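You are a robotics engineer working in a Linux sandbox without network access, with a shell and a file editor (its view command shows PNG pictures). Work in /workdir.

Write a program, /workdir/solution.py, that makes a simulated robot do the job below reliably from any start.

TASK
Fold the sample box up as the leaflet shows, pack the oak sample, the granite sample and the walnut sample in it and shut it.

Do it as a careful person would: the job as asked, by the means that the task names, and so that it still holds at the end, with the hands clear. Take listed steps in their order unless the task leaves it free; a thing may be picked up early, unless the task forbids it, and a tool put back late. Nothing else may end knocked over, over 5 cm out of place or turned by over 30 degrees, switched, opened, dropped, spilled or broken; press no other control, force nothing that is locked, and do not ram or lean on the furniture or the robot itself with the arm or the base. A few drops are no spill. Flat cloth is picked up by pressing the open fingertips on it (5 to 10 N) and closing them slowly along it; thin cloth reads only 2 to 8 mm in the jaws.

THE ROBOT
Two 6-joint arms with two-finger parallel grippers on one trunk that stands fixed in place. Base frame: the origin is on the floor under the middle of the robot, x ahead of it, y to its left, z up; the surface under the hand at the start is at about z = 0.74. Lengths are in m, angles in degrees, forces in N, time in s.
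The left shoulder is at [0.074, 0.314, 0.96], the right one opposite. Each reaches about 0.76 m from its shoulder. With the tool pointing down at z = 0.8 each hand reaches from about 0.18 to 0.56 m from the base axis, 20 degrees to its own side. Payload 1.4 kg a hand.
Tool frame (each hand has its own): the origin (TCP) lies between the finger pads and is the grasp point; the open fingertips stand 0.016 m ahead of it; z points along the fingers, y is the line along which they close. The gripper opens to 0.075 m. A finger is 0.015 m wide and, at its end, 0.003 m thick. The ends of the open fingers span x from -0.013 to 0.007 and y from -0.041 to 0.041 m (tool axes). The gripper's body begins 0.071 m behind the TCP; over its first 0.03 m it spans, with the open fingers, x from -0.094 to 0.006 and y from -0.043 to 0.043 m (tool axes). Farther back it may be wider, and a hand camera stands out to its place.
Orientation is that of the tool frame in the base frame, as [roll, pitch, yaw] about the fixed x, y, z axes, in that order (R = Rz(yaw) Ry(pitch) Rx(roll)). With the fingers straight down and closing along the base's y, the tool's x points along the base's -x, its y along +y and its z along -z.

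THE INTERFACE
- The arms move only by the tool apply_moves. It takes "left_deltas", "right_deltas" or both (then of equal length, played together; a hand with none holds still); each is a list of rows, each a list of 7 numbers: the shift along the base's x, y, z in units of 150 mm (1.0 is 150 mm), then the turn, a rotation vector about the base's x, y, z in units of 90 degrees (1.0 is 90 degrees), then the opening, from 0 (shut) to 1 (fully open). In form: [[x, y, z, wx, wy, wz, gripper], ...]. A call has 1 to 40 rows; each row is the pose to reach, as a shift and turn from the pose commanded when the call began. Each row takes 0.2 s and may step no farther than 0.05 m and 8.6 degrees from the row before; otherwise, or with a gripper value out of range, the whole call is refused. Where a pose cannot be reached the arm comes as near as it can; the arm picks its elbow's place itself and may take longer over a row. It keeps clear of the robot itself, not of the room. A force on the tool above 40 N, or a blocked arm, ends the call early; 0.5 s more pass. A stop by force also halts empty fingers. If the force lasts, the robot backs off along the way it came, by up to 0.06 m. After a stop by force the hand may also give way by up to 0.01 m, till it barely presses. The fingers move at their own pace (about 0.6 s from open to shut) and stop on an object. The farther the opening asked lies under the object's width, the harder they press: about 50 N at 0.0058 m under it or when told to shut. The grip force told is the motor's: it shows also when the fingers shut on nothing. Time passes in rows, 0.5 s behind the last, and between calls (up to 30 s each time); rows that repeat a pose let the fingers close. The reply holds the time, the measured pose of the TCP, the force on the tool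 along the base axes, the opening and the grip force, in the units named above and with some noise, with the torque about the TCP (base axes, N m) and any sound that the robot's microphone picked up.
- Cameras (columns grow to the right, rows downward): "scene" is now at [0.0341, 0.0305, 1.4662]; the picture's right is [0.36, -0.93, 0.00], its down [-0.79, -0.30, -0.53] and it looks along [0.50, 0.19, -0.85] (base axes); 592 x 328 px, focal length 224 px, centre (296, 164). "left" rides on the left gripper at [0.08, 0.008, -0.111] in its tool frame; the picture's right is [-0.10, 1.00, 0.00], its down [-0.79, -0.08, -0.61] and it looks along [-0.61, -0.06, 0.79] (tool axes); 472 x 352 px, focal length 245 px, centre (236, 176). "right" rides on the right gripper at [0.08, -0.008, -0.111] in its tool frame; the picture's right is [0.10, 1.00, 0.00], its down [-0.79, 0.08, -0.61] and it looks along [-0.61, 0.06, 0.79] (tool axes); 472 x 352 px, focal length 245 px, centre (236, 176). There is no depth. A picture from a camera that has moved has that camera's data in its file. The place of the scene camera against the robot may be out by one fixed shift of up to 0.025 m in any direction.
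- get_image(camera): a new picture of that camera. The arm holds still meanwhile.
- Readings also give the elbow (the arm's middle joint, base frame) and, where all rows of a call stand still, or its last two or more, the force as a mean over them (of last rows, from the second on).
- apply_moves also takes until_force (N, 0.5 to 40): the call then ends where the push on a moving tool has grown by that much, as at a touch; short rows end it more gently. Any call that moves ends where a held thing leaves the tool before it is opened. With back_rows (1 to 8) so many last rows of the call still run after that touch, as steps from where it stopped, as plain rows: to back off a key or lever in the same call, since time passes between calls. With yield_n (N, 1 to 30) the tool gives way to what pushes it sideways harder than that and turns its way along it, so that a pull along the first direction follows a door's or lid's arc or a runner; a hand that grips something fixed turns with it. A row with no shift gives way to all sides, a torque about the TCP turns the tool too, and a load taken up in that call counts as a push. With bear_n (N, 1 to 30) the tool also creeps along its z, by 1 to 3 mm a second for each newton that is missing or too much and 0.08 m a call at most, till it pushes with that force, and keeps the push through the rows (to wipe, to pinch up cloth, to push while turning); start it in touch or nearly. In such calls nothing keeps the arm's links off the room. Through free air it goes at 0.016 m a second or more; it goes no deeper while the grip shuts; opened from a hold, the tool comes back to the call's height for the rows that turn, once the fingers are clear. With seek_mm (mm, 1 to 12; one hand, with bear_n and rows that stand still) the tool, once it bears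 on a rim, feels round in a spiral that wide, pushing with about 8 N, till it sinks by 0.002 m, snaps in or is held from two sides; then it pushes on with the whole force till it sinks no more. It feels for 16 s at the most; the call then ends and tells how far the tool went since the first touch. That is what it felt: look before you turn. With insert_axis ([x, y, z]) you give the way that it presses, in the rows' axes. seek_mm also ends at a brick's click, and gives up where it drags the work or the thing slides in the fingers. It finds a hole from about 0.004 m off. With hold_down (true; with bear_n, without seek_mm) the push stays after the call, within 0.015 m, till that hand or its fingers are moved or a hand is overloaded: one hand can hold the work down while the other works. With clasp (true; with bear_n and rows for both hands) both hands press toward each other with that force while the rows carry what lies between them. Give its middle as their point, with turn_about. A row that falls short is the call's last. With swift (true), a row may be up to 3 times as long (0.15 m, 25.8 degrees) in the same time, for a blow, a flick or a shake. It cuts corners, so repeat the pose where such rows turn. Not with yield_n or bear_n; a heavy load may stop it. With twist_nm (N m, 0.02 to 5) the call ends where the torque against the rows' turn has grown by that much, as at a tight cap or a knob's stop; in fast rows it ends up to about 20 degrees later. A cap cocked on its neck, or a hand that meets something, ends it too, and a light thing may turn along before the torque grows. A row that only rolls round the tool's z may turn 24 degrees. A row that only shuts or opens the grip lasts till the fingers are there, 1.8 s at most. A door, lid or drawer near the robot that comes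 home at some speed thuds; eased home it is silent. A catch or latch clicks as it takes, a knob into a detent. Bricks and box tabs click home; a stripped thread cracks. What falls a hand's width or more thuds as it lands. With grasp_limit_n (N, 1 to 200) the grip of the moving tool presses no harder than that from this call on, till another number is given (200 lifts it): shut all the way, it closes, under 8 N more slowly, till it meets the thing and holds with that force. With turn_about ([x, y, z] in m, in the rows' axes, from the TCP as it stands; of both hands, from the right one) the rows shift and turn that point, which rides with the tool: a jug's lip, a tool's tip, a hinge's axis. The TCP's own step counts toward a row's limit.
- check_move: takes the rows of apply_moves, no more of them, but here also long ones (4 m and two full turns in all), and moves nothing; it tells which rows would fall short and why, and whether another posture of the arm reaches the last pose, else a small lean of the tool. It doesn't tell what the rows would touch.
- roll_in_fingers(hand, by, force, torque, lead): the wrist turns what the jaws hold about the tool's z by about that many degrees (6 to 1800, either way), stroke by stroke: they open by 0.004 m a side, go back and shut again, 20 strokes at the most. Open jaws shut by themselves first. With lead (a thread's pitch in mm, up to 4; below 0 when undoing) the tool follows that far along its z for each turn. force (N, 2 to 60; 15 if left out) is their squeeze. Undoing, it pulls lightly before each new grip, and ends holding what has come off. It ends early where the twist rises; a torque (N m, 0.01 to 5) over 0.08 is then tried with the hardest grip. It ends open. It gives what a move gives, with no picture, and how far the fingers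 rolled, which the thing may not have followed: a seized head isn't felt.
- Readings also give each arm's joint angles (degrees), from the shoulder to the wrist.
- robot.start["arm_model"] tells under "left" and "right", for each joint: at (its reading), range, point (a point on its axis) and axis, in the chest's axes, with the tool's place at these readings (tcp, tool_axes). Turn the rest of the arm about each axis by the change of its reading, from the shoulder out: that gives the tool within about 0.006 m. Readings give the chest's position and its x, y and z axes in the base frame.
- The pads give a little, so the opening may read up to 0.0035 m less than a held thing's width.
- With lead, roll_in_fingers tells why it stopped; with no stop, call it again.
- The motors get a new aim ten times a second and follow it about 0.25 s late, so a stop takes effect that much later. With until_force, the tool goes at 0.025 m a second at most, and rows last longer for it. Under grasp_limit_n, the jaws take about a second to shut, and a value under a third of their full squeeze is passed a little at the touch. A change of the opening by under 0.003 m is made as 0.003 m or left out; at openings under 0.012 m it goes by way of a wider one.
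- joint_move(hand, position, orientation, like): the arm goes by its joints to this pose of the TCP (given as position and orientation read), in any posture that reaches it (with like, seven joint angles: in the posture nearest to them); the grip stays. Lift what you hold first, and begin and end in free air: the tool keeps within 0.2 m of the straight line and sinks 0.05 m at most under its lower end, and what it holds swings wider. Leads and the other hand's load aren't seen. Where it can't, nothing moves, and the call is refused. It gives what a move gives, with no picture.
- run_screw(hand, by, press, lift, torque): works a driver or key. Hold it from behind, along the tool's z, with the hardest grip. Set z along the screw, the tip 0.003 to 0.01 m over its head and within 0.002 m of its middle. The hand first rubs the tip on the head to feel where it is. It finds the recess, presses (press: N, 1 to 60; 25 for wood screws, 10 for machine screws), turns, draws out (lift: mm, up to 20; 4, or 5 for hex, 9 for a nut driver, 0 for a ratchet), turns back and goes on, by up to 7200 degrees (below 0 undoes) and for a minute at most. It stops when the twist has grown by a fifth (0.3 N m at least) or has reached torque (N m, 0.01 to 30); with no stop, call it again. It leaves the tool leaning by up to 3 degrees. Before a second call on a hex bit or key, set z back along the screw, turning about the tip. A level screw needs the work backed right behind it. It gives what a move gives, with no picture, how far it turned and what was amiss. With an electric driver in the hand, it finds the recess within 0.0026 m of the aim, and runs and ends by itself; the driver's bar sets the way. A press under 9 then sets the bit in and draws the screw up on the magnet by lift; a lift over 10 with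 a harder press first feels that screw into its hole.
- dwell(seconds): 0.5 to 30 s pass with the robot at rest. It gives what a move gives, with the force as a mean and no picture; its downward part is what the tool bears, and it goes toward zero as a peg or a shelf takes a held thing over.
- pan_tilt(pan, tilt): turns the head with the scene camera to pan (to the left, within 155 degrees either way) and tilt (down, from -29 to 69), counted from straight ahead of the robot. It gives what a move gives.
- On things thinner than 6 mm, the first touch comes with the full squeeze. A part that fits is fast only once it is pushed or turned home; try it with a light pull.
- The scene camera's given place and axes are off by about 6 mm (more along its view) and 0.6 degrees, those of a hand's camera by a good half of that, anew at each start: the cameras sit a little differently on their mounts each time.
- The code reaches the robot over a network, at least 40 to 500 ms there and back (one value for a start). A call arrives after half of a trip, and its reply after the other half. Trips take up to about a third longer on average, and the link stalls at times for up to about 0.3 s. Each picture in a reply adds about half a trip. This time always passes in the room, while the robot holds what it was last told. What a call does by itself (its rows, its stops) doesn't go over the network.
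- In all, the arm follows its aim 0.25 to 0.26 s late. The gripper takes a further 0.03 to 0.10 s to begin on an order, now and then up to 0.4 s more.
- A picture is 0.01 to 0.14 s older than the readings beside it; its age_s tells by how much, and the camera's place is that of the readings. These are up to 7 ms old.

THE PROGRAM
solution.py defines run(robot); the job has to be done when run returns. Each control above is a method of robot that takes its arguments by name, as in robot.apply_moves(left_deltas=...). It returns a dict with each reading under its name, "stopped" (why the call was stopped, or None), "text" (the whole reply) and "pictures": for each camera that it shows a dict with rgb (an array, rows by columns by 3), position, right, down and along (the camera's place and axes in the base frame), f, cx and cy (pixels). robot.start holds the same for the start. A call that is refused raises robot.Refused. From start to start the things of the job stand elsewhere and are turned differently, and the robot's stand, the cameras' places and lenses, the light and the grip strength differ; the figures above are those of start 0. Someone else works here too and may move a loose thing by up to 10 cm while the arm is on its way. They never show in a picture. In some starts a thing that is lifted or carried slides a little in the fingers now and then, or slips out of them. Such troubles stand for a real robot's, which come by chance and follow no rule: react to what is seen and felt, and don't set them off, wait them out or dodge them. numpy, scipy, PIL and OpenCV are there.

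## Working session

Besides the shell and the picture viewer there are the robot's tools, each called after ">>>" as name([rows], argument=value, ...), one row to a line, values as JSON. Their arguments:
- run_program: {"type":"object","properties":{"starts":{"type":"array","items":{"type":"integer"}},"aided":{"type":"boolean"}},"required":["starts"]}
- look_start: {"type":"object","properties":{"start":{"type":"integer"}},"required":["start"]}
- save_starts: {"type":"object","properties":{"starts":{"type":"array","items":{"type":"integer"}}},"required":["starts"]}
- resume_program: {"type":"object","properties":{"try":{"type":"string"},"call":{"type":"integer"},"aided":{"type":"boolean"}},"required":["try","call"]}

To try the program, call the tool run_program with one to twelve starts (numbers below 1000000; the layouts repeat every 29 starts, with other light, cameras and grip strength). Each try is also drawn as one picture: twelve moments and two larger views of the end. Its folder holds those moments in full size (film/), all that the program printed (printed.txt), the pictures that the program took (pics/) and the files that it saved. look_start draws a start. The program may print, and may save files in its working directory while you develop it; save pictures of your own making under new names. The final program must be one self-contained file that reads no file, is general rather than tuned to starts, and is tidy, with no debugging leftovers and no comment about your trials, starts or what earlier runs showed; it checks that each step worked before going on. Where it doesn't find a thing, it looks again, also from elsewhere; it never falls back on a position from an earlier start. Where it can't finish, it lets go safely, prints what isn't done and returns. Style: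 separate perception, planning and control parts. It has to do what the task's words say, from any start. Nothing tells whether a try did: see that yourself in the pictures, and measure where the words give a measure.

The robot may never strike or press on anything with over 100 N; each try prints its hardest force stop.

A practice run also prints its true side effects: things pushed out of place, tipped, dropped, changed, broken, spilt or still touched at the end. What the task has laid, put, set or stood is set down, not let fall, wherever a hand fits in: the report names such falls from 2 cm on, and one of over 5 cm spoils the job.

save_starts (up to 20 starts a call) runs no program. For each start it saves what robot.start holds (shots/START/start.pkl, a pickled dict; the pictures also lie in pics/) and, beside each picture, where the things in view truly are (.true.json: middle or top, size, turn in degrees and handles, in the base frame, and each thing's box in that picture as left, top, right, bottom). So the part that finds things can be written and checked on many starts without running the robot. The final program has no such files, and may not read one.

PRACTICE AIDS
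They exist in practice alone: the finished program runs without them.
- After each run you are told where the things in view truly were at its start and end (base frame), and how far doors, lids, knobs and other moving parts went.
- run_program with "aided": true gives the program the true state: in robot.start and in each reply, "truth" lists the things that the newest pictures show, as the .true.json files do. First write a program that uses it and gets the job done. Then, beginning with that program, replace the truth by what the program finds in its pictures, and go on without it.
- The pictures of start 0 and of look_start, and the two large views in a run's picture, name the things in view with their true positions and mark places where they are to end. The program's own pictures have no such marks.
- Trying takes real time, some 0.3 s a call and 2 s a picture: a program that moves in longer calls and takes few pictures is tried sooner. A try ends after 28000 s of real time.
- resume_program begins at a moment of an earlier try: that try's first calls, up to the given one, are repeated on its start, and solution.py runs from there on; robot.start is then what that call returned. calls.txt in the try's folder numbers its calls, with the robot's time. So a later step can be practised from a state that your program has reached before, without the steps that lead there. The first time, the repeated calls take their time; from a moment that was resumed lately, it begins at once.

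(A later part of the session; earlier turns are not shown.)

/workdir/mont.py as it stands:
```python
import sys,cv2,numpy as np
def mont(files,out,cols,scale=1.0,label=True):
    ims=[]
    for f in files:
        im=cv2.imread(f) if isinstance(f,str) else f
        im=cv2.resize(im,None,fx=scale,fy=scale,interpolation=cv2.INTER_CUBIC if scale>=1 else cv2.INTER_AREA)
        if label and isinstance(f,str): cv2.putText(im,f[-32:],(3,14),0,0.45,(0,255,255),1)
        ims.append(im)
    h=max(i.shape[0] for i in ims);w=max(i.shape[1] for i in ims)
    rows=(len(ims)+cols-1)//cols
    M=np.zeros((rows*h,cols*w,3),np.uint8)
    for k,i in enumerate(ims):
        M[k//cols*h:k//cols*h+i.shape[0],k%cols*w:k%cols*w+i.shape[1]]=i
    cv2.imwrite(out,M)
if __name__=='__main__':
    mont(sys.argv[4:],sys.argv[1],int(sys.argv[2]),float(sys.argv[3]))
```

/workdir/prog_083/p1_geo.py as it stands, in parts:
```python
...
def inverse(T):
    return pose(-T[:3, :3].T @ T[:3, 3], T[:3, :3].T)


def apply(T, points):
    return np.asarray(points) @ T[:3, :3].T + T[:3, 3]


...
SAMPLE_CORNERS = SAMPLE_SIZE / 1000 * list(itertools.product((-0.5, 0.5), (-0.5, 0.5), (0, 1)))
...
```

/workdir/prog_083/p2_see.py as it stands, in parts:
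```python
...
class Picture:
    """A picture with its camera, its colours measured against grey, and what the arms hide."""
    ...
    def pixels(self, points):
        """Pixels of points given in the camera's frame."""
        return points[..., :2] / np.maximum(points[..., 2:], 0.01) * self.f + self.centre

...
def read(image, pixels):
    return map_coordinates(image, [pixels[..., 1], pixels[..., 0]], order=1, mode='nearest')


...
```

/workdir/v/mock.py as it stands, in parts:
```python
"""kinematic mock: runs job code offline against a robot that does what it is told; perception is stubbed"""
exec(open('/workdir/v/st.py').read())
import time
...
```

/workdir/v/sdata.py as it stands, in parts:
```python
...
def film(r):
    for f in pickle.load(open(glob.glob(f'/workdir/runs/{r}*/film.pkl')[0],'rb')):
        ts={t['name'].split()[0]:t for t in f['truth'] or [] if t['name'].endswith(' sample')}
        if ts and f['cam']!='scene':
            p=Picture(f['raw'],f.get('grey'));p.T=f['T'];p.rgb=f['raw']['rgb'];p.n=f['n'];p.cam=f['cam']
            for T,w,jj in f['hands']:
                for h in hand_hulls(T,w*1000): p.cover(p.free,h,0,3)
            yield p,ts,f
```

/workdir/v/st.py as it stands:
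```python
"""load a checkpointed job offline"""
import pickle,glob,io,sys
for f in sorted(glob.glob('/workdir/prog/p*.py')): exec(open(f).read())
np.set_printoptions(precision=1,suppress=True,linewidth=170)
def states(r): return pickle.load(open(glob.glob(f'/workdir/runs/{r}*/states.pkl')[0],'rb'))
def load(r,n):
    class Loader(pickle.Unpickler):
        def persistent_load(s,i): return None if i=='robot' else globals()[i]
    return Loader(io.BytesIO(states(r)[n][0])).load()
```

>>> run_program(starts=[116,117,121,125], aided=true)

```text
start 116: the program ran to its end; ended at 196 s after 91 calls; force stops 0; side effects: work tee was pushed out of place; sample box right side is still touched; picture: runs/084_start116/film.png
truly, at the start (base frame, m): sample box middle [0.408, -0.082, 0.742], turned -97.0 degrees; oak sample middle [0.595, 0.387, 0.76], turned 175.0 degrees; sample box inside top [0.409, -0.083, 0.744], turned -97.0 degrees; granite sample middle [0.586, 0.281, 0.76], turned 175.0 degrees; walnut sample middle [0.577, 0.175, 0.759], turned 175.0 degrees; sample box wall top middle [0.28, -0.066, 0.742], turned to -0.0 degrees (shut 90.0, open 0.0); sample box inner wall middle [0.252, -0.062, 0.743], turned to -0.0 degrees (shut 90.0, open 0.0); sample box front wall middle [0.307, -0.069, 0.742], turned to -0.0 degrees (shut 90.0, open 0.0); sample box left front ear middle [0.322, 0.056, 0.744], turned to 1.6 degrees (shut 90.0, open 0.0); orange work t-shirt middle [0.387, 0.223, 0.751], its own corners (two of the hem, then the upper outer ends) [[0.342, 0.38, 0.749], [0.434, 0.38, 0.75], [0.487, 0.278, 0.75], [0.286, 0.278, 0.75]], the middle of its top edge [0.387, 0.406, 0.742], 28% lying open; sample box right front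 ear middle [0.29, -0.194, 0.742], turned to -0.0 degrees (shut 90.0, open 0.0); sample box left side middle [0.424, 0.043, 0.743], turned to 0.1 degrees (shut 90.0, open 0.0); sample box right side middle [0.391, -0.207, 0.742], turned to 0.0 degrees (shut 90.0, open 0.0); sample box back wall middle [0.508, -0.095, 0.742], turned to 0.0 degrees (shut 90.0, open 0.0); sample box left back ear middle [0.524, 0.03, 0.743], turned to -0.0 degrees (shut 90.0, open 0.0); sample box right back ear middle [0.491, -0.22, 0.742], turned to 0.0 degrees (shut 90.0, open 0.0)
truly, at the end (base frame, m): sample box middle [0.412, -0.295, 0.742], turned -43.0 degrees; oak sample middle [0.595, 0.387, 0.76], turned 175.0 degrees; sample box inside top [0.413, -0.293, 0.744], turned -43.0 degrees; granite sample middle [0.586, 0.281, 0.76], turned 175.0 degrees; walnut sample middle [0.577, 0.175, 0.759], turned 175.0 degrees; sample box right side middle [0.486, -0.364, 0.767], turned to 89.8 degrees (shut 90.0, open 0.0); sample box right back ear middle [0.555, -0.29, 0.766], turned to 0.0 degrees (shut 90.0, open 0.0); sample box back wall middle [0.481, -0.22, 0.741], turned to 0.5 degrees (shut 90.0, open 0.0); sample box right front ear middle [0.417, -0.439, 0.768], turned to -0.0 degrees (shut 90.0, open 0.0); sample box front wall middle [0.343, -0.369, 0.743], turned to 0.2 degrees (shut 90.0, open 0.0); sample box right lid wing middle [0.633, -0.227, 0.742], turned to 0.2 degrees (shut 90.0, open 0.0); sample box wall top middle [0.324, -0.389, 0.744], turned to -0.0 degrees (shut 90.0, open 0.0); sample box lid middle [0.546, -0.15, 0.741], turned to -0.0 degrees (shut 90.0, open 0.0); sample box inner wall middle [0.305, -0.409, 0.744], turned to -0.0 degrees (shut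 90.0, open 0.0); sample box left side middle [0.319, -0.209, 0.743], turned to 1.2 degrees (shut 90.0, open 0.0); sample box left back ear middle [0.388, -0.135, 0.742], turned to 0.5 degrees (shut 90.0, open 0.0)
truly, parts that move: sample box wall top turns from 90 (shut) to 0 (open) degrees: -0 at the start, -0 to -0 on the way, -0 at the end; sample box inner wall turns from 90 (shut) to 0 (open) degrees: -0 at the start, -0 to -0 on the way, -0 at the end; sample box front wall turns from 90 (shut) to 0 (open) degrees: -0 at the start, -0 to 0.4 on the way, 0.2 at the end; sample box left front ear turns from 90 (shut) to 0 (open) degrees: 1.6 at the start, 0.8 to 1.9 on the way, 1.1 at the end; sample box right front ear turns from 90 (shut) to 0 (open) degrees: -0 at the start, -0 to -0 on the way, -0 at the end; sample box left side turns from 90 (shut) to 0 (open) degrees: 0.1 at the start, 0.1 to 1.9 on the way, 1.2 at the end; sample box right side turns from 90 (shut) to 0 (open) degrees: 0 at the start, 0 to 89.8 on the way, 89.8 at the end; sample box back wall turns from 90 (shut) to 0 (open) degrees: 0 at the start, -0.2 to 0.5 on the way, 0.5 at the end
[92] LATE in 1
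0@0 1@25 1113s

start 117: the program ran to its end; ended at 1352 s after 687 calls; force stops 0; side effects: none; picture: runs/084_start117/film.png
truly, at the start (base frame, m): sample box middle [0.466, -0.3, 0.741], turned -102.0 degrees; oak sample middle [0.679, 0.131, 0.758], turned -180.0 degrees; sample box inside top [0.468, -0.301, 0.743], turned -102.0 degrees; granite sample middle [0.68, 0.025, 0.758], turned -180.0 degrees; walnut sample middle [0.68, -0.081, 0.758], turned -180.0 degrees; sample box inner wall middle [0.313, -0.267, 0.741], turned to -0.0 degrees (shut 90.0, open 0.0); sample box wall top middle [0.34, -0.273, 0.741], turned to -0.0 degrees (shut 90.0, open 0.0); sample box front wall middle [0.367, -0.279, 0.741], turned to -0.0 degrees (shut 90.0, open 0.0); sample box left front ear middle [0.392, -0.155, 0.741], turned to -0.0 degrees (shut 90.0, open 0.0); sample box right front ear middle [0.339, -0.402, 0.741], turned to -0.0 degrees (shut 90.0, open 0.0); sample box left side middle [0.493, -0.177, 0.741], turned to 0.0 degrees (shut 90.0, open 0.0); sample box right side middle [0.44, -0.424, 0.741], turned to 0.0 degrees (shut 90.0, open 0.0); sample box back wall middle [0.565, -0.321, 0.741], turned to -0.0 degrees (shut 90.0, open 0.0); sample box left back ear middle [0.591, -0.198, 0.741], turned to 0.0 degrees (shut 90.0, open 0.0); sample box right back ear middle [0.538, -0.444, 0.741], turned to 0.0 degrees (shut 90.0, open 0.0); orange work t-shirt middle [0.437, 0.073, 0.751], its own corners (two of the hem, then the upper outer ends) [[0.392, 0.23, 0.749], [0.484, 0.23, 0.75], [0.537, 0.128, 0.75], [0.336, 0.128, 0.75]], the middle of its top edge [0.437, 0.256, 0.742], 28% lying open
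truly, at the end (base frame, m): sample box middle [0.338, -0.204, 0.741], turned 0.0 degrees; oak sample middle [0.34, -0.211, 0.752], turned 179.0 degrees; sample box inside top [0.338, -0.202, 0.743], turned 0.0 degrees; granite sample middle [0.715, 0.03, 0.758], turned -162.0 degrees; walnut sample middle [0.687, -0.078, 0.758], turned 176.0 degrees; sample box right lid wing middle [0.433, -0.038, 0.83], turned to 90.9 degrees (shut 90.0, open 0.0); sample box lid flap middle [0.336, 0.026, 0.875], turned to 60.0 degrees (shut 90.0, open 0.0); orange work t-shirt middle [0.437, 0.073, 0.751], its own corners (two of the hem, then the upper outer ends) [[0.392, 0.23, 0.749], [0.484, 0.23, 0.75], [0.537, 0.128, 0.75], [0.336, 0.128, 0.75]], the middle of its top edge [0.437, 0.256, 0.742], 28% lying open; sample box wall top middle [0.338, -0.277, 0.791], turned to 79.9 degrees (shut 90.0, open 0.0); sample box lid middle [0.336, -0.03, 0.813], turned to -0.3 degrees (shut 90.0, open 0.0); sample box front wall middle [0.338, -0.281, 0.766], turned to 89.5 degrees (shut 90.0, open 0.0); sample board middle [0.696, 0.027, 0.744], turned 176.0 degrees; sample box inner wall middle [0.338, -0.273, 0.768], turned to 99.1 degrees (shut 90.0, open 0.0); sample box left side middle [0.236, -0.205, 0.766], turned to 88.7 degrees (shut 90.0, open 0.0); sample box left lid wing middle [0.24, -0.039, 0.83], turned to 90.4 degrees (shut 90.0, open 0.0); sample box back wall middle [0.337, -0.107, 0.756], turned to 36.3 degrees (shut 90.0, open 0.0)
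truly, parts that move: sample box inner wall turns from 90 (shut) to 0 (open) degrees: -0 at the start, -0 to 109.6 on the way, 99.1 at the end; sample box wall top turns from 90 (shut) to 0 (open) degrees: -0 at the start, -0 to 98.2 on the way, 79.9 at the end; sample box front wall turns from 90 (shut) to 0 (open) degrees: -0 at the start, -0.4 to 91.9 on the way, 89.5 at the end; sample box left front ear turns from 90 (shut) to 0 (open) degrees: -0 at the start, -12.2 to 161.4 on the way, 89.6 at the end; sample box right front ear turns from 90 (shut) to 0 (open) degrees: -0 at the start, -7.9 to 166 on the way, 89.6 at the end; sample box left side turns from 90 (shut) to 0 (open) degrees: 0 at the start, 0 to 96.7 on the way, 88.7 at the end; sample box right side turns from 90 (shut) to 0 (open) degrees: 0 at the start, 0 to 91.6 on the way, 91.3 at the end; sample box back wall turns from 90 (shut) to 0 (open) degrees: -0 at the start, -0.6 to 90.5 on the way, 36.3 at the end
[315] says: heard: click, click
[552] says: stopped in row 6 (left hand): the held thing left the tool; the commanded pose is now the measured one
[659] TROUBLE neither hand reaches the sample ['pack:1999', 'hand_for:1963']
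[673] TROUBLE neither hand reaches the sample ['pack:1999', 'hand_for:1963']
[687] TROUBLE neither hand reaches the sample ['pack:1999', 'hand_for:1963']
[687] GAVE UP in 11 neither hand reaches the sample
0@0 1@27 2@113 3@198 4@275 5@323 6@329 7@373 8@390 9@512 10@527 11@589 2131s

start 121: the program ran to its end; ended at 1753 s after 882 calls; force stops 1, the hardest at 40 N; side effects: none; picture: runs/084_start121/film.png
truly, at the start (base frame, m): sample box middle [0.338, -0.361, 0.741], turned -80.0 degrees; oak sample middle [0.529, 0.084, 0.758], turned 179.0 degrees; sample box inside top [0.34, -0.361, 0.743], turned -80.0 degrees; granite sample middle [0.528, -0.022, 0.758], turned 179.0 degrees; walnut sample middle [0.527, -0.128, 0.758], turned 179.0 degrees; sample box left side middle [0.317, -0.237, 0.741], turned to 0.0 degrees (shut 90.0, open 0.0); sample box left front ear middle [0.216, -0.255, 0.741], turned to -0.0 degrees (shut 90.0, open 0.0); sample box front wall middle [0.239, -0.379, 0.741], turned to -0.0 degrees (shut 90.0, open 0.0); sample box left back ear middle [0.416, -0.22, 0.741], turned to 0.0 degrees (shut 90.0, open 0.0); sample box back wall middle [0.438, -0.344, 0.741], turned to -0.0 degrees (shut 90.0, open 0.0); sample box wall top middle [0.211, -0.383, 0.741], turned to -0.0 degrees (shut 90.0, open 0.0); sample box inner wall middle [0.184, -0.388, 0.741], turned to -0.0 degrees (shut 90.0, open 0.0); sample box right side middle [0.36, -0.486, 0.741], turned to 0.0 degrees (shut 90.0, open 0.0); sample box left lid wing middle [0.516, -0.213, 0.741], turned to 0.0 degrees (shut 90.0, open 0.0); sample box lid middle [0.533, -0.328, 0.741], turned to 0.0 degrees (shut 90.0, open 0.0); sample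 box right front ear middle [0.259, -0.503, 0.741], turned to -0.0 degrees (shut 90.0, open 0.0)
truly, at the end (base frame, m): sample box inside top [0.357, -0.262, 0.743], turned 1.0 degrees; sample box wall top middle [0.358, -0.337, 0.791], turned to 88.4 degrees (shut 90.0, open 0.0); sample box front wall middle [0.358, -0.34, 0.766], turned to 89.4 degrees (shut 90.0, open 0.0); sample box inner wall middle [0.358, -0.333, 0.767], turned to 90.8 degrees (shut 90.0, open 0.0); sample box lid flap middle [0.358, -0.329, 0.765], turned to 85.2 degrees (shut 90.0, open 0.0); sample box left side middle [0.255, -0.265, 0.766], turned to 89.7 degrees (shut 90.0, open 0.0); sample box lid middle [0.356, -0.256, 0.788], turned to 94.5 degrees (shut 90.0, open 0.0); sample box right side middle [0.458, -0.262, 0.766], turned to 89.7 degrees (shut 90.0, open 0.0); sample box back wall middle [0.355, -0.186, 0.766], turned to 87.5 degrees (shut 90.0, open 0.0); orange work t-shirt middle [0.337, 0.023, 0.751], its own corners (two of the hem, then the upper outer ends) [[0.292, 0.18, 0.749], [0.383, 0.18, 0.75], [0.437, 0.078, 0.75], [0.236, 0.078, 0.75]], the middle of its top edge [0.337, 0.206, 0.742], 28% lying open
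truly, parts that move: sample box left side turns from 90 (shut) to 0 (open) degrees: 0 at the start, 0 to 92.8 on the way, 89.7 at the end; sample box left front ear turns from 90 (shut) to 0 (open) degrees: -0 at the start, -6.7 to 160.4 on the way, 89.6 at the end; sample box front wall turns from 90 (shut) to 0 (open) degrees: -0 at the start, -0 to 93.2 on the way, 89.4 at the end; sample box left back ear turns from 90 (shut) to 0 (open) degrees: 0 at the start, -6.8 to 159.7 on the way, 89.4 at the end; sample box back wall turns from 90 (shut) to 0 (open) degrees: -0 at the start, -0.2 to 90.5 on the way, 87.5 at the end; sample box wall top turns from 90 (shut) to 0 (open) degrees: -0 at the start, -0.1 to 98 on the way, 88.4 at the end; sample box inner wall turns from 90 (shut) to 0 (open) degrees: -0 at the start, -0 to 110.2 on the way, 90.8 at the end; sample box right side turns from 90 (shut) to 0 (open) degrees: 0 at the start, 0 to 92.4 on the way, 89.7 at the end
[215] says: stopped in row 1 (right hand): the force on the tool passed its limit at 40 N (the readings are from after the stop); the commanded pose is now the measured one
[395] says: heard: click, click
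[728] TROUBLE the oak sample does not get into the tray ['pack:2013']
[882] DONE
0@0 1@27 2@161 3@274 4@342 5@390 6@404 7@448 8@465 9@636 10@651 11@782 12@818 13@861 2529s

start 125: the program ran to its end; ended at 1398 s after 690 calls; force stops 1, the hardest at 40 N; side effects: none; picture: runs/084_start125/film.png
truly, at the start (base frame, m): sample box middle [0.32, -0.207, 0.741], turned -97.0 degrees; oak sample middle [0.612, 0.017, 0.758], turned 18.0 degrees; sample box inside top [0.321, -0.207, 0.743], turned -97.0 degrees; granite sample middle [0.579, 0.117, 0.758], turned 18.0 degrees; walnut sample middle [0.546, 0.218, 0.758], turned 18.0 degrees; orange work t-shirt middle [0.337, 0.173, 0.751], its own corners (two of the hem, then the upper outer ends) [[0.292, 0.33, 0.749], [0.384, 0.33, 0.75], [0.437, 0.228, 0.75], [0.236, 0.228, 0.75]], the middle of its top edge [0.337, 0.356, 0.742], 28% lying open; sample box left side middle [0.335, -0.082, 0.741], turned to 0.0 degrees (shut 90.0, open 0.0); sample box left front ear middle [0.233, -0.07, 0.741], turned to -0.0 degrees (shut 90.0, open 0.0); sample box front wall middle [0.219, -0.195, 0.741], turned to -0.0 degrees (shut 90.0, open 0.0); sample box left back ear middle [0.435, -0.094, 0.741], turned to 0.0 degrees (shut 90.0, open 0.0); sample box wall top middle [0.191, -0.191, 0.741], turned to -0.0 degrees (shut 90.0, open 0.0); sample box back wall middle [0.42, -0.219, 0.741], turned to -0.0 degrees (shut 90.0, open 0.0); sample box inner wall middle [0.164, -0.188, 0.741], turned to -0.0 degrees (shut 90.0, open 0.0); sample box right side middle [0.305, -0.332, 0.741], turned to 0.0 degrees (shut 90.0, open 0.0); sample box left lid wing middle [0.532, -0.116,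 0.741], turned to 0.0 degrees (shut 90.0, open 0.0); sample box right front ear middle [0.203, -0.32, 0.741], turned to -0.0 degrees (shut 90.0, open 0.0)
truly, at the end (base frame, m): sample box middle [0.36, -0.163, 0.741], turned 0.0 degrees; oak sample middle [0.421, -0.172, 0.752], turned 0.0 degrees; sample box inside top [0.36, -0.161, 0.743], turned 0.0 degrees; granite sample middle [0.364, -0.162, 0.752], turned 1.0 degrees; walnut sample middle [0.305, -0.17, 0.752], turned 1.0 degrees; orange work t-shirt middle [0.337, 0.173, 0.751], its own corners (two of the hem, then the upper outer ends) [[0.292, 0.33, 0.749], [0.384, 0.33, 0.75], [0.437, 0.228, 0.75], [0.236, 0.228, 0.75]], the middle of its top edge [0.337, 0.356, 0.742], 28% lying open; sample box wall top middle [0.36, -0.236, 0.791], turned to 88.7 degrees (shut 90.0, open 0.0); sample box front wall middle [0.36, -0.24, 0.766], turned to 89.4 degrees (shut 90.0, open 0.0); sample box inner wall middle [0.36, -0.233, 0.767], turned to 90.5 degrees (shut 90.0, open 0.0); sample box lid flap middle [0.36, -0.228, 0.77], turned to 87.0 degrees (shut 90.0, open 0.0); sample box lid middle [0.36, -0.156, 0.79], turned to 92.6 degrees (shut 90.0, open 0.0); sample box left lid wing middle [0.263, -0.159, 0.772], turned to 90.5 degrees (shut 90.0, open 0.0); sample box left side middle [0.258, -0.163, 0.766], turned to 89.7 degrees (shut 90.0, open 0.0); sample box right side middle [0.462, -0.163, 0.766], turned to 90.0 degrees (shut 90.0, open 0.0); sample box left back ear middle [0.286, -0.09, 0.766], turned to 89.4 degrees (shut 90.0, open 0.0); sample board middle [0.58, 0.117, 0.744], turned 18.0 degrees
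truly, parts that move: sample box left side turns from 90 (shut) to 0 (open) degrees: 0 at the start, 0 to 92.2 on the way, 89.7 at the end; sample box left front ear turns from 90 (shut) to 0 (open) degrees: -0 at the start, -9.6 to 158.1 on the way, 89.6 at the end; sample box front wall turns from 90 (shut) to 0 (open) degrees: -0 at the start, -0.4 to 90.8 on the way, 89.4 at the end; sample box left back ear turns from 90 (shut) to 0 (open) degrees: 0 at the start, -9.8 to 159.1 on the way, 89.4 at the end; sample box wall top turns from 90 (shut) to 0 (open) degrees: -0 at the start, -0 to 98 on the way, 88.7 at the end; sample box back wall turns from 90 (shut) to 0 (open) degrees: -0 at the start, -0.4 to 90.5 on the way, 87.4 at the end; sample box inner wall turns from 90 (shut) to 0 (open) degrees: -0 at the start, -0.1 to 107.9 on the way, 90.5 at the end; sample box right side turns from 90 (shut) to 0 (open) degrees: 0 at the start, 0 to 95.7 on the way, 90 at the end
[178] says: stopped in row 8 (right hand): the force on the tool passed its limit at 40 N (the readings are from after the stop); the commanded pose is now the measured one
[358] says: heard: click, click
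[690] DONE
0@0 1@27 2@138 3@238 4@306 5@353 6@367 7@411 8@428 9@562 10@577 11@602 12@638 13@669 2251s
```

```bash
cd /workdir; cut -c1-170 runs/084_start116/log.txt | tail -32; tail -8 runs/084_start116/calls.txt
```

```text
[41]     r tip [  -4 -126   -5] err [-3 -4 -5] [-2  0 -1] F [ 1  4 26] w74/75 
[42]     r tip [  -3 -121   -3] err [-2 -3 -4] [-2  0  0] F [ 1 -6 24] w63/55 
[43]     r tip [  -1 -120   67] err [-1  0 -1] [0 0 0] F [-1 -2 -3] w75/75 
[49]   track 326 0.84 0.3s
[49] look at 0.399 -0.078 -7 off [ 0.3 -0. ] 0.2 t0 S- 15/16
[49] pinch ('side', -1) 15->65 anchor 23
[52]   hover 89 0.99 [ 0.7 -0.3 -0.3]
[53]     r tip [  -3 -121   -3] err [-3 -4 -6] [-1  0  0] F [ 2  2 24] w75/75 
[54]     r tip [  -2 -113   -2] err [-2  1 -5] [0 1 0] F [-2 -7 23] w67/58 
[55]     r tip [  -1 -117   68] err [-1 -2  1] [0 0 0] F [-2 -2 -2] w75/75 
[61]   track 319 0.82 0.3s
[61] look at 0.400 -0.073 -7 off [-0.6  0.2] 0.5 t0 S- 22/23
[61] pinch ('side', -1) 22->74 anchor 24
[64]   hover 87 0.93 [ 0.6 -0.1 -0.3]
[65]     r tip [  -2 -117   -3] err [-2 -2 -6] [-1  0  0] F [-2 -1 25] w75/75 
[66]     r tip [  -2 -111   -2] err [-2  2 -5] [0 1 0] F [-1 -6 25] w68/59 
[67]     r tip [   0 -116   64] err [ 0 -2 -1] [0 1 0] F [ 0  0 -2] w75/75 
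[73]   track 323 0.80 0.3s
[73] look at 0.402 -0.069 -6 off [0.5 1.4] 0.7 t0 S- 28/30
[73] pinch ('side', -1) 28->132 anchor 27
[76]   hover 81 0.86 [ 0.4 -0.8 -0.2]
[77]     r tip [  -2 -116   -2] err [-2 -3 -5] [-1  0  0] F [ 0  2 24] w75/75 
[78]     r tip [  -2 -109   -2] err [-2  1 -5] [0 1 0] F [-1 -5 25] w68/59 
[79]     r tip [  -1 -110   75] err [-1 -1  1] [0 0 0] F [ 2  2 -2] w75/75 
[85]   track 320 0.77 0.6s
[85] look at 0.403 -0.070 -6 off [0.8 0.7] -0.2 t0 S- 62/62
[88]   hover 126 0.95 [ 0.5 -1.1 -0.2]
[89]     r tip [  30 -120   22] err [ 0 -1  0] [0 0 0] F [0 0 1] w50/50 
[90]     r tip [  31 -113   26] err [1 6 4] [1 0 0] F [1 0 4] w2/0 
[91]     r tip [ 125 -255   26] err [-3  0  3] [-1  0  0] F [ 1 -1  2] w2/0 
[92] LATE in 1
[92] {'apply_moves': [46, 1071.4], 'pan_tilt': [2, 3.2], 'get_image': [27, 20.2], 'check_move': [16, 10.4]}
84 180.4 s apply_moves
85 180.6 s get_image
86 181.4 s check_move
87 183.9 s apply_moves
88 184.1 s get_image
89 185.9 s apply_moves
90 188.4 s apply_moves
91 196.2 s apply_moves
```

View /workdir/runs/084_start116/film.png

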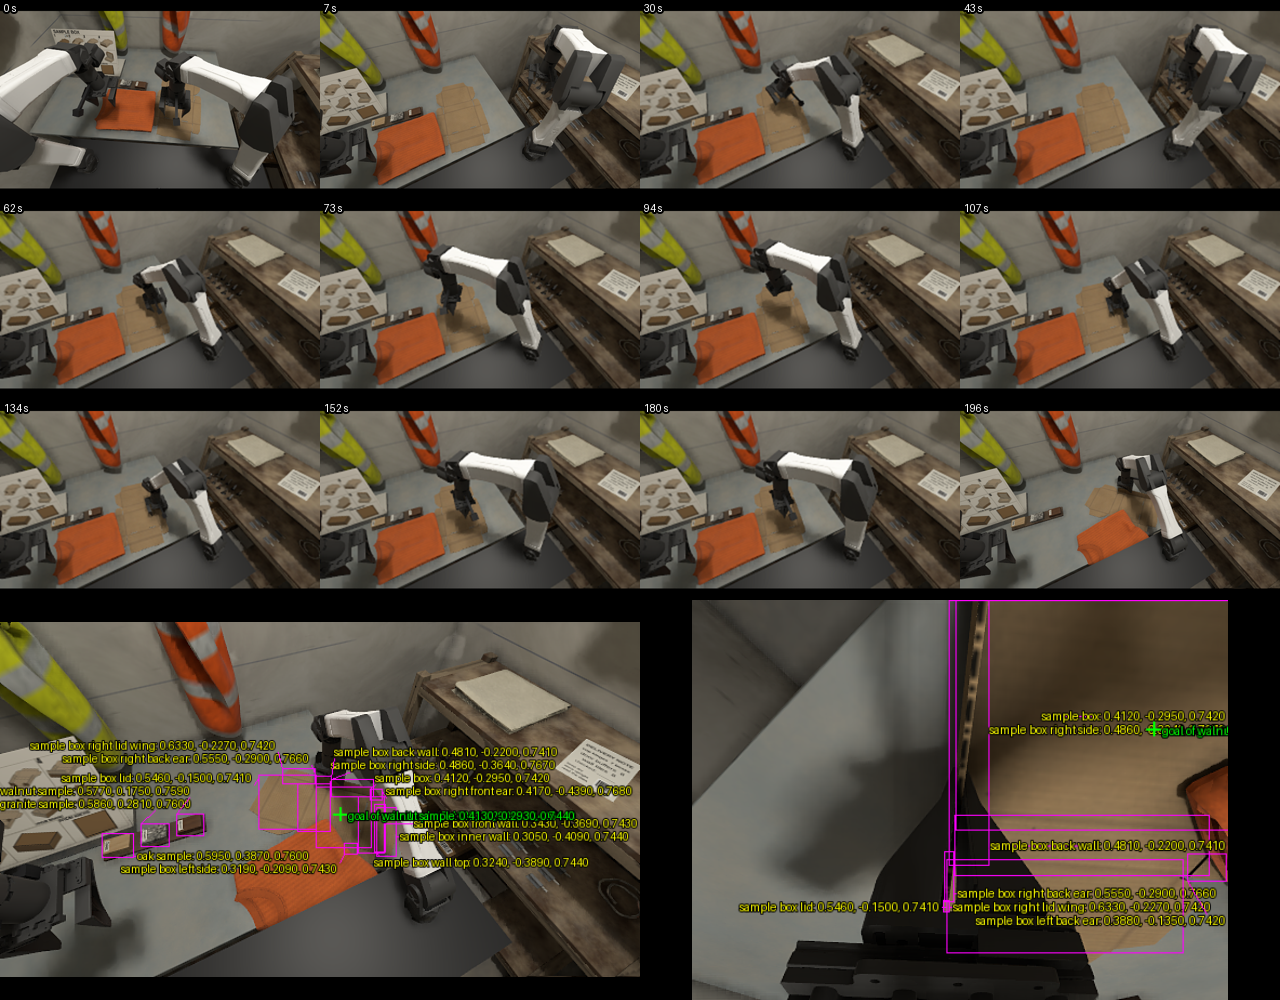

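```bash
cd /workdir; awk '/STEP 10/{f=1} f' runs/084_start117/log.txt | cut -c1-150 | head -90
```

```text
[527] STEP 10 packing the oak sample 1853s
[531]   sample oak r190 0.40 at [680.  122.5   9. ] 0.9s oak off [-10.2  -5.3   0. ] 0
[534]   sample oak r30 0.38 at [680.2 127.   15. ] 0.2s oak off [-10.   -0.8   6. ] -3
[537]   sample oak r190 0.27 at [735.1 252.3   9. ] 1.4s oak off [ 44.9 124.4   0. ] 78
[541]   sample oak r190 0.63 at [697.5 130.    9. ] 0.9s oak off [7.3 2.2 0. ] 0
[545]   sample oak r30 0.48 at [684. 124.  15.] 0.3s oak off [-6.2 -3.8  6. ] 0
[548]   sample wood r24 0.43 at [684.  127.6  15. ] 0.0s oak off [-6.2 -0.2  6. ] 0
[549]     l tip [ 341 -335   54] err [-1  0  1] [0 0 0] F [ 1 13  0] w75/75 
[550]     l tip [ 341 -337   17] err [-1 -2  3] [-1  0  0] F [-1 -1  2] w75/75 
[551]     l tip [ 340 -333   19] err [-2  2 -2] [0 0 0] F [2 3 0] w50/0 
[552] says: stopped in row 6 (left hand): the held thing left the tool; the commanded pose is now the measured one
[556]     l tip [ 347 -320  111] err [ 2  1 -4] [0 0 0] F [ 0  0 -3] w20/20 
[564]   track 375 0.70 0.4s
[564] look at 0.348 -0.204 90 off [-1.4  3.7] -0.2 t0 FR 81/90 TO 89/80 IN 88/99 S+ 84/89 FE+ 84/90 FE- 82/90
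[568]   sample oak r190 0.69 at [684.8 116.    9. ] 1.0s oak off [-5.4 -1.8  0. ] -1
[571]   sample oak r30 0.65 at [685.5 114.7   9. ] 0.3s oak off [-4.7 -3.1  0. ] -1
[574]   sample wood r24 0.59 at [690.6 110.8   9. ] 0.0s oak off [ 0.4 -7.1  0. ] -1
[575]     l tip [ 315 -345   47] err [ 0 -3  1] [0 0 0] F [ 3 11  0] w67/67 
[576]     l tip [ 314 -347   18] err [-1 -4 10] [-1  0  0] F [1 3 4] w67/67 
[577]     l tip [ 315 -344   24] err [ 0 -2  2] [0 0 0] F [-2 -9 -1] w50/0 
[578]     l tip [ 323 -320   73] err [ 2  2 -9] [ 1 -1  1] F [ -2 -10  -1] w50/0 
[581]   hover 67 0.74 [ 1.8 -2.4 -0.4]
[582]     l tip [-12  -2  33] err [-1  0  2] [0 0 0] F [-1  0  0] w49/0 
[583]     l tip [-12  -2  14] err [0 0 3] [0 0 0] F [-2 -2  7] w50/0 
[584]     l tip [-13  -2  16] err [-2  0  4] [0 0 0] F [-1  0  3] w58/58 
[585]     l tip [ 18  12 112] err [ 0 -2  1] [0 1 0] F [-10  -6   0] w58/58 
[589]   sample wood r24 0.72 at [ 351.3 -212.5    3. ] 0.1s oak off [0.1 1.7 0. ] 0
[589] STEP 11 packing the granite sample 1975s
[593]   sample stone r190 0.51 at [686.6  17.7   9. ] 1.0s gra off [-7.5 -2.1  0. ] -6
[596]   sample stone r30 0.43 at [688.1  17.6   9. ] 0.2s gra off [-6.1 -2.3  0. ] -6
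[599]   sample stone r190 0.31 at [687.5 235.    9. ] 1.1s gra off [ -6.7 215.2   0. ] 0
[603]   sample stone r190 0.38 at [692.5   7.5   9. ] 0.9s gra off [ -1.7 -12.3   0. ] -90
[606]   sample stone r190 0.15 at [694.   -0.2   9. ] 0.8s gra off [ -0.2 -20.    0. ] 24
[609]   sample stone r190 -0.20 at [ 610. -525.    9.] 0.9s oak off [ 258.8 -310.8    6. ] 1
[613]   sample stone r190 -0.05 at [682.4 258.5   9. ] 1.1s gra off [-11.8 238.7   0. ] -18
[616]   sample stone r190 0.08 at [677.6 232.1   9. ] 1.1s gra off [-16.6 212.2   0. ] 18
[620]   sample stone r190 0.15 at [702.4  12.1   9. ] 1.1s gra off [ 8.2 -7.7  0. ] -30
[623]   sample stone r190 -0.06 at [ 487.5 -147.5    9. ] 1.0s oak off [136.3  66.7   6. ] 1
[626]   sample stone r190 0.18 at [ 445. -610.    9.] 1.2s oak off [  93.8 -395.8    6. ] -89
[630]   sample stone r190 0.11 at [277.5 105.    9. ] 1.1s oak off [-73.7 319.2   6. ] 1
[633]   sample stone r190 0.00 at [523.4 344.    9. ] 1.0s gra off [-170.8  324.2    0. ] -42
[637]   sample stone r190 -0.10 at [232.5  32.5   9. ] 1.1s oak off [-118.7  246.7    6. ] 1
[640]   sample stone r190 -0.02 at [ 290.  -307.5    9. ] 1.1s oak off [-61.2 -93.3   6. ] -89
[643]   sample stone r190 0.11 at [ 350. -595.    9.] 1.3s oak off [  -1.2 -380.8    6. ] -89
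[647]   sample stone r24 0.54 at [692.9  15.    9. ] 0.1s gra off [-1.3 -4.8  0. ] -2
[648]     l tip [ 230 -348   53] err [ 1 -3  3] [-1  0  0] F [ 4 10  1] w75/75 
[649]     l tip [ 227 -351   25] err [-2 -6 13] [-2  1  0] F [1 4 4] w75/75 
[650]     l tip [ 225 -350   34] err [-4 -5  6] [-2  0  0] F [-2 -7 -2] w0/0 
[653]     l tip [ 228 -347   80] err [-1 -1 -5] [1 0 0] F [-4 -9 -1] w20/20 
[656]   sample stone r190 0.50 at [722.2  26.    9. ] 1.2s gra off [-4.  -0.8  0. ] 0
[659]   sample stone r30 0.48 at [723.6  26.5   9. ] 0.4s gra off [-2.6 -0.4  0. ] 0
[659] TROUBLE neither hand reaches the sample ['pack:1999', 'hand_for:1963']
[666]   track 374 0.69 0.4s
[666] look at 0.347 -0.206 90 off [-2.   1.1] -0.3 t0 FR 80/90 TO 89/80 IN 88/99 FE+ 85/90 FE- 83/90
[670]   sample stone r190 0.51 at [716.8  25.    9. ] 1.0s gra off [-9.3 -1.8  0. ] 0
[673]   sample stone r30 0.48 at [722.1  23.5   9. ] 0.2s gra off [-4.1 -3.3  0. ] 0
[673] TROUBLE neither hand reaches the sample ['pack:1999', 'hand_for:1963']
[680]   track 382 0.72 0.2s
[680] look at 0.347 -0.206 90 off [-2.1  1.2] -0.2 t0 FR 80/90 TO 89/80 IN 89/99 FE+ 85/90 FE- 84/90
[684]   sample stone r190 0.50 at [717.6  22.6   9. ] 0.9s gra off [-8.6 -4.2  0. ] 0
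[687]   sample stone r30 0.45 at [721.9  24.    9. ] 0.2s gra off [-4.3 -2.8  0. ] 0
[687] TROUBLE neither hand reaches the sample ['pack:1999', 'hand_for:1963']
[687] GAVE UP in 11 neither hand reaches the sample
[687] {'apply_moves': [354, 1857.7], 'pan_tilt': [2, 2.9], 'get_image': [175, 115.2], 'check_move': [156, 83.4]}
```

```bash
cd /workdir; awk '/STEP 10/{f=1} /STEP 12/{f=0} f' runs/084_start121/log.txt | cut -c1-150 | head -100
```

```text
[651] STEP 10 packing the oak sample 2041s
[655]   sample oak r190 0.67 at [515.   87.5   9. ] 1.3s oak off [-8.4 -3.5  0. ] 0
[658]   sample oak r30 0.66 at [516.5  92.    9. ] 0.3s oak off [-6.9  1.   0. ] 0
[662]   sample wood r24 0.27 at [521.3 112.4   9. ] 0.0s oak off [-2.1 21.4  0. ] 0
[666]   sample oak r190 0.77 at [514.  87.   9.] 1.3s oak off [-9.4 -4.   0. ] 0
[669]   sample oak r30 0.77 at [515.5  91.5   9. ] 0.3s oak off [-7.9  0.5  0. ] 0
[673]   sample wood r24 0.21 at [521.  115.9   9. ] 0.1s oak off [-2.4 25.   0. ] 4
[677]   sample oak r190 0.80 at [515.5  89.    9. ] 1.3s oak off [-7.9 -2.   0. ] 0
[680]   sample oak r30 0.77 at [515.5  92.    9. ] 0.3s oak off [-7.9  1.   0. ] 0
[684]   sample wood r24 0.24 at [521.2 114.    9. ] 0.1s oak off [-2.2 23.1  0. ] 4
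[688]   sample oak r190 0.80 at [515.5  87.    9. ] 1.2s oak off [-7.9 -4.   0. ] 0
[691]   sample oak r30 0.77 at [515.5  91.5   9. ] 0.3s oak off [-7.9  0.5  0. ] 0
[695]   sample wood r24 0.19 at [522.7 115.5   9. ] 0.0s oak off [-0.7 24.5  0. ] 0
[699]   sample oak r190 0.80 at [515.5  89.    9. ] 1.2s oak off [-7.9 -2.   0. ] 0
[702]   sample oak r30 0.77 at [515.5  92.    9. ] 0.2s oak off [-7.9  1.   0. ] 0
[706]   sample wood r24 0.24 at [521.1 115.2   9. ] 0.0s oak off [-2.3 24.3  0. ] 4
[710]   sample oak r190 0.80 at [515.5  87.    9. ] 1.2s oak off [-7.9 -4.   0. ] 0
[713]   sample oak r30 0.77 at [515.5  91.5   9. ] 0.2s oak off [-7.9  0.5  0. ] 0
[717]   sample wood r24 0.20 at [521.5  99.9   9. ] 0.0s oak off [-1.9  8.9  0. ] 0
[721]   sample oak r190 0.80 at [515.5  89.    9. ] 1.2s oak off [-7.9 -2.   0. ] 0
[724]   sample oak r30 0.76 at [517.  92.   9.] 0.2s oak off [-6.4  1.   0. ] 0
[728]   sample wood r24 0.30 at [521.8 116.    9. ] 0.0s oak off [-1.6 25.   0. ] 0
[728] TROUBLE the oak sample does not get into the tray ['pack:2013']
[735]   track 461 0.71 0.2s
[735] look at 0.352 -0.252 90 off [-0.7  3.9] 0.1 t0 FR 78/89 FE+ 85/90
[739]   sample oak r190 0.70 at [515.   87.5   9. ] 1.1s oak off [-8.4 -3.5  0. ] 0
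[742]   sample oak r30 0.69 at [513.5  93.5  15. ] 0.2s oak off [-9.9  2.5  6. ] 0
[746]   sample wood r24 0.53 at [518.3 107.9  15. ] 0.0s oak off [-5.1 16.9  6. ] 0
[750]   sample oak r190 0.80 at [516.   88.5   9. ] 1.2s oak off [-7.4 -2.5  0. ] 0
[753]   sample oak r30 0.78 at [516.   91.5   9. ] 0.2s oak off [-7.4  0.5  0. ] 0
[757]   sample wood r24 0.19 at [521.7 100.1   9. ] 0.1s oak off [-1.7  9.1  0. ] 2
[761]   sample oak r190 0.79 at [516.  89.   9.] 1.0s oak off [-7.4 -2.   0. ] 0
[764]   sample oak r30 0.80 at [516.  92.   9.] 0.2s oak off [-7.4  1.   0. ] 0
[768]   sample wood r24 0.24 at [520.8  96.8   9. ] 0.0s oak off [-2.6  5.8  0. ] 0
[769]     r tip [ 339 -169   45] err [0 0 2] [0 0 0] F [-7  8  1] w67/67 
[770]     r tip [ 340 -171   21] err [ 2 -1 16] [-1 -1  0] F [-1  0  5] w67/67 
[771]     r tip [ 337 -168   29] err [-2  1  4] [0 0 0] F [-1  0  1] w49/0 
[772]     r tip [ 321 -150   78] err [-5  4 -7] [1 1 0] F [ 5 -7  0] w49/0 
[775]   hover 86 0.80 [ 1.7  0.6 -0.3]
[776]     r tip [ -8 -56  29] err [0 0 0] [0 0 0] F [-1 -1  2] w49/0 
[777]     r tip [ -8 -56  13] err [0 0 4] [0 0 0] F [ 0  0 10] w49/0 
[778]     r tip [ -7 -57  12] err [2 0 3] [ 0 -1  0] F [-2  0  3] w58/58 
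[779]     r tip [-10 -23 109] err [1 0 0] [ 0 -1  0] F [-1 -4 -1] w58/58 
[782]   sample wood r24 0.62 at [ 413.  -242.3    3. ] 0.0s oak off [0.6 4.7 0. ] -0
[782] STEP 11 packing the granite sample 2303s
[786]   sample stone r190 0.67 at [515. -15.   9.] 0.8s gra off [-9.4  0.   0. ] 0
[790]   sample stone r30 0.42 at [513.5  -9.   15. ] 0.2s gra off [-10.9   6.    6. ] 0
[794]   sample stone r190 0.27 at [702.5 275.    9. ] 0.8s gra off [178.1 290.    0. ] 0
[798]   sample stone r190 0.53 at [527.5  -5.    9. ] 0.8s gra off [ 3.1 10.   0. ] 0
[801]   sample stone r30 0.56 at [521.5  -6.5  15. ] 0.2s gra off [-2.9  8.5  6. ] 0
[804]   sample stone r24 0.75 at [519.1  -6.5  15. ] 0.0s gra off [-5.3  8.5  6. ] 0
[805]     r tip [ 244 -165   51] err [-1  2  3] [0 0 0] F [-4  9  0] w63/63 
[806]     r tip [ 247 -167   17] err [1 1 7] [0 0 0] F [ 1 -1  5] w63/63 
[807]     r tip [ 245 -166   24] err [-1  2  2] [0 0 0] F [-2  4  0] w50/0 
[808]     r tip [ 230 -145   68] err [ -5   5 -13] [2 1 0] F [ 4 -7 -2] w50/0 
[811]   hover 51 0.67 [ 0.2 -1.3  0.9]
[812]     r tip [ 1 -3 29] err [ 0 -2  0] [0 0 0] F [1 0 0] w50/0 
[813]     r tip [ 1 -2 12] err [ 1 -1  3] [0 0 0] F [0 0 7] w50/0 
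[814]     r tip [ 2 -4 12] err [ 2 -2  4] [ 0 -1  0] F [0 1 3] w58/58 
[815]     r tip [ -2  29 114] err [ 3 -2  5] [-1 -1  0] F [ 1 -4  0] w58/58 
[818]   sample stone r24 0.79 at [ 357.8 -250.6    3. ] 0.0s gra off [1.5 3.4 0. ] 1
```

```bash
cd /workdir; cat > v/show.py <<'P'
"""show.py cols scale run:n,n,.. ...  -> v/a.png, with matched samples outlined"""
exec(open('/workdir/v/st.py').read())
sys.path.insert(0,'/workdir')
from mont import mont
ims=[]
for a in sys.argv[3:]:
    r,ns=a.split(':');F=pickle.load(open(glob.glob(f'/workdir/runs/{r}*/film.pkl')[0],'rb'))
    for n in map(int,ns.split(',')):
        f=min(F,key=lambda f:abs(f['n']-n))
        i=(255*(f['raw']['rgb'][...,::-1]/255.)**0.7).astype('u1').copy();p=Picture(f['raw'],f['grey']);p.T=f['T']
        for s in f.get('samples',[]):
            for x,y in p.pixels(apply(inverse(p.T)@s[4],SAMPLE_CORNERS[1::2])): cv2.circle(i,(int(x),int(y)),2,(0,255,0),-1)
        i=i[::-1,::-1].copy() if f['cam']!='scene' else cv2.resize(i[:,60:532],(472,352))
        cv2.putText(i,f"{r[-3:]}:{f['n']} {f['cam'][0]}",(3,14),0,0.5,(0,255,255),1);ims.append(i)
mont(ims,'/workdir/v/a.png',int(sys.argv[1]),float(sys.argv[2]))
P
python3 v/show.py 4 0.9 084_start121:658,662,746,768 084_start117:534,548,574,647
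```

```text
(no output)
```

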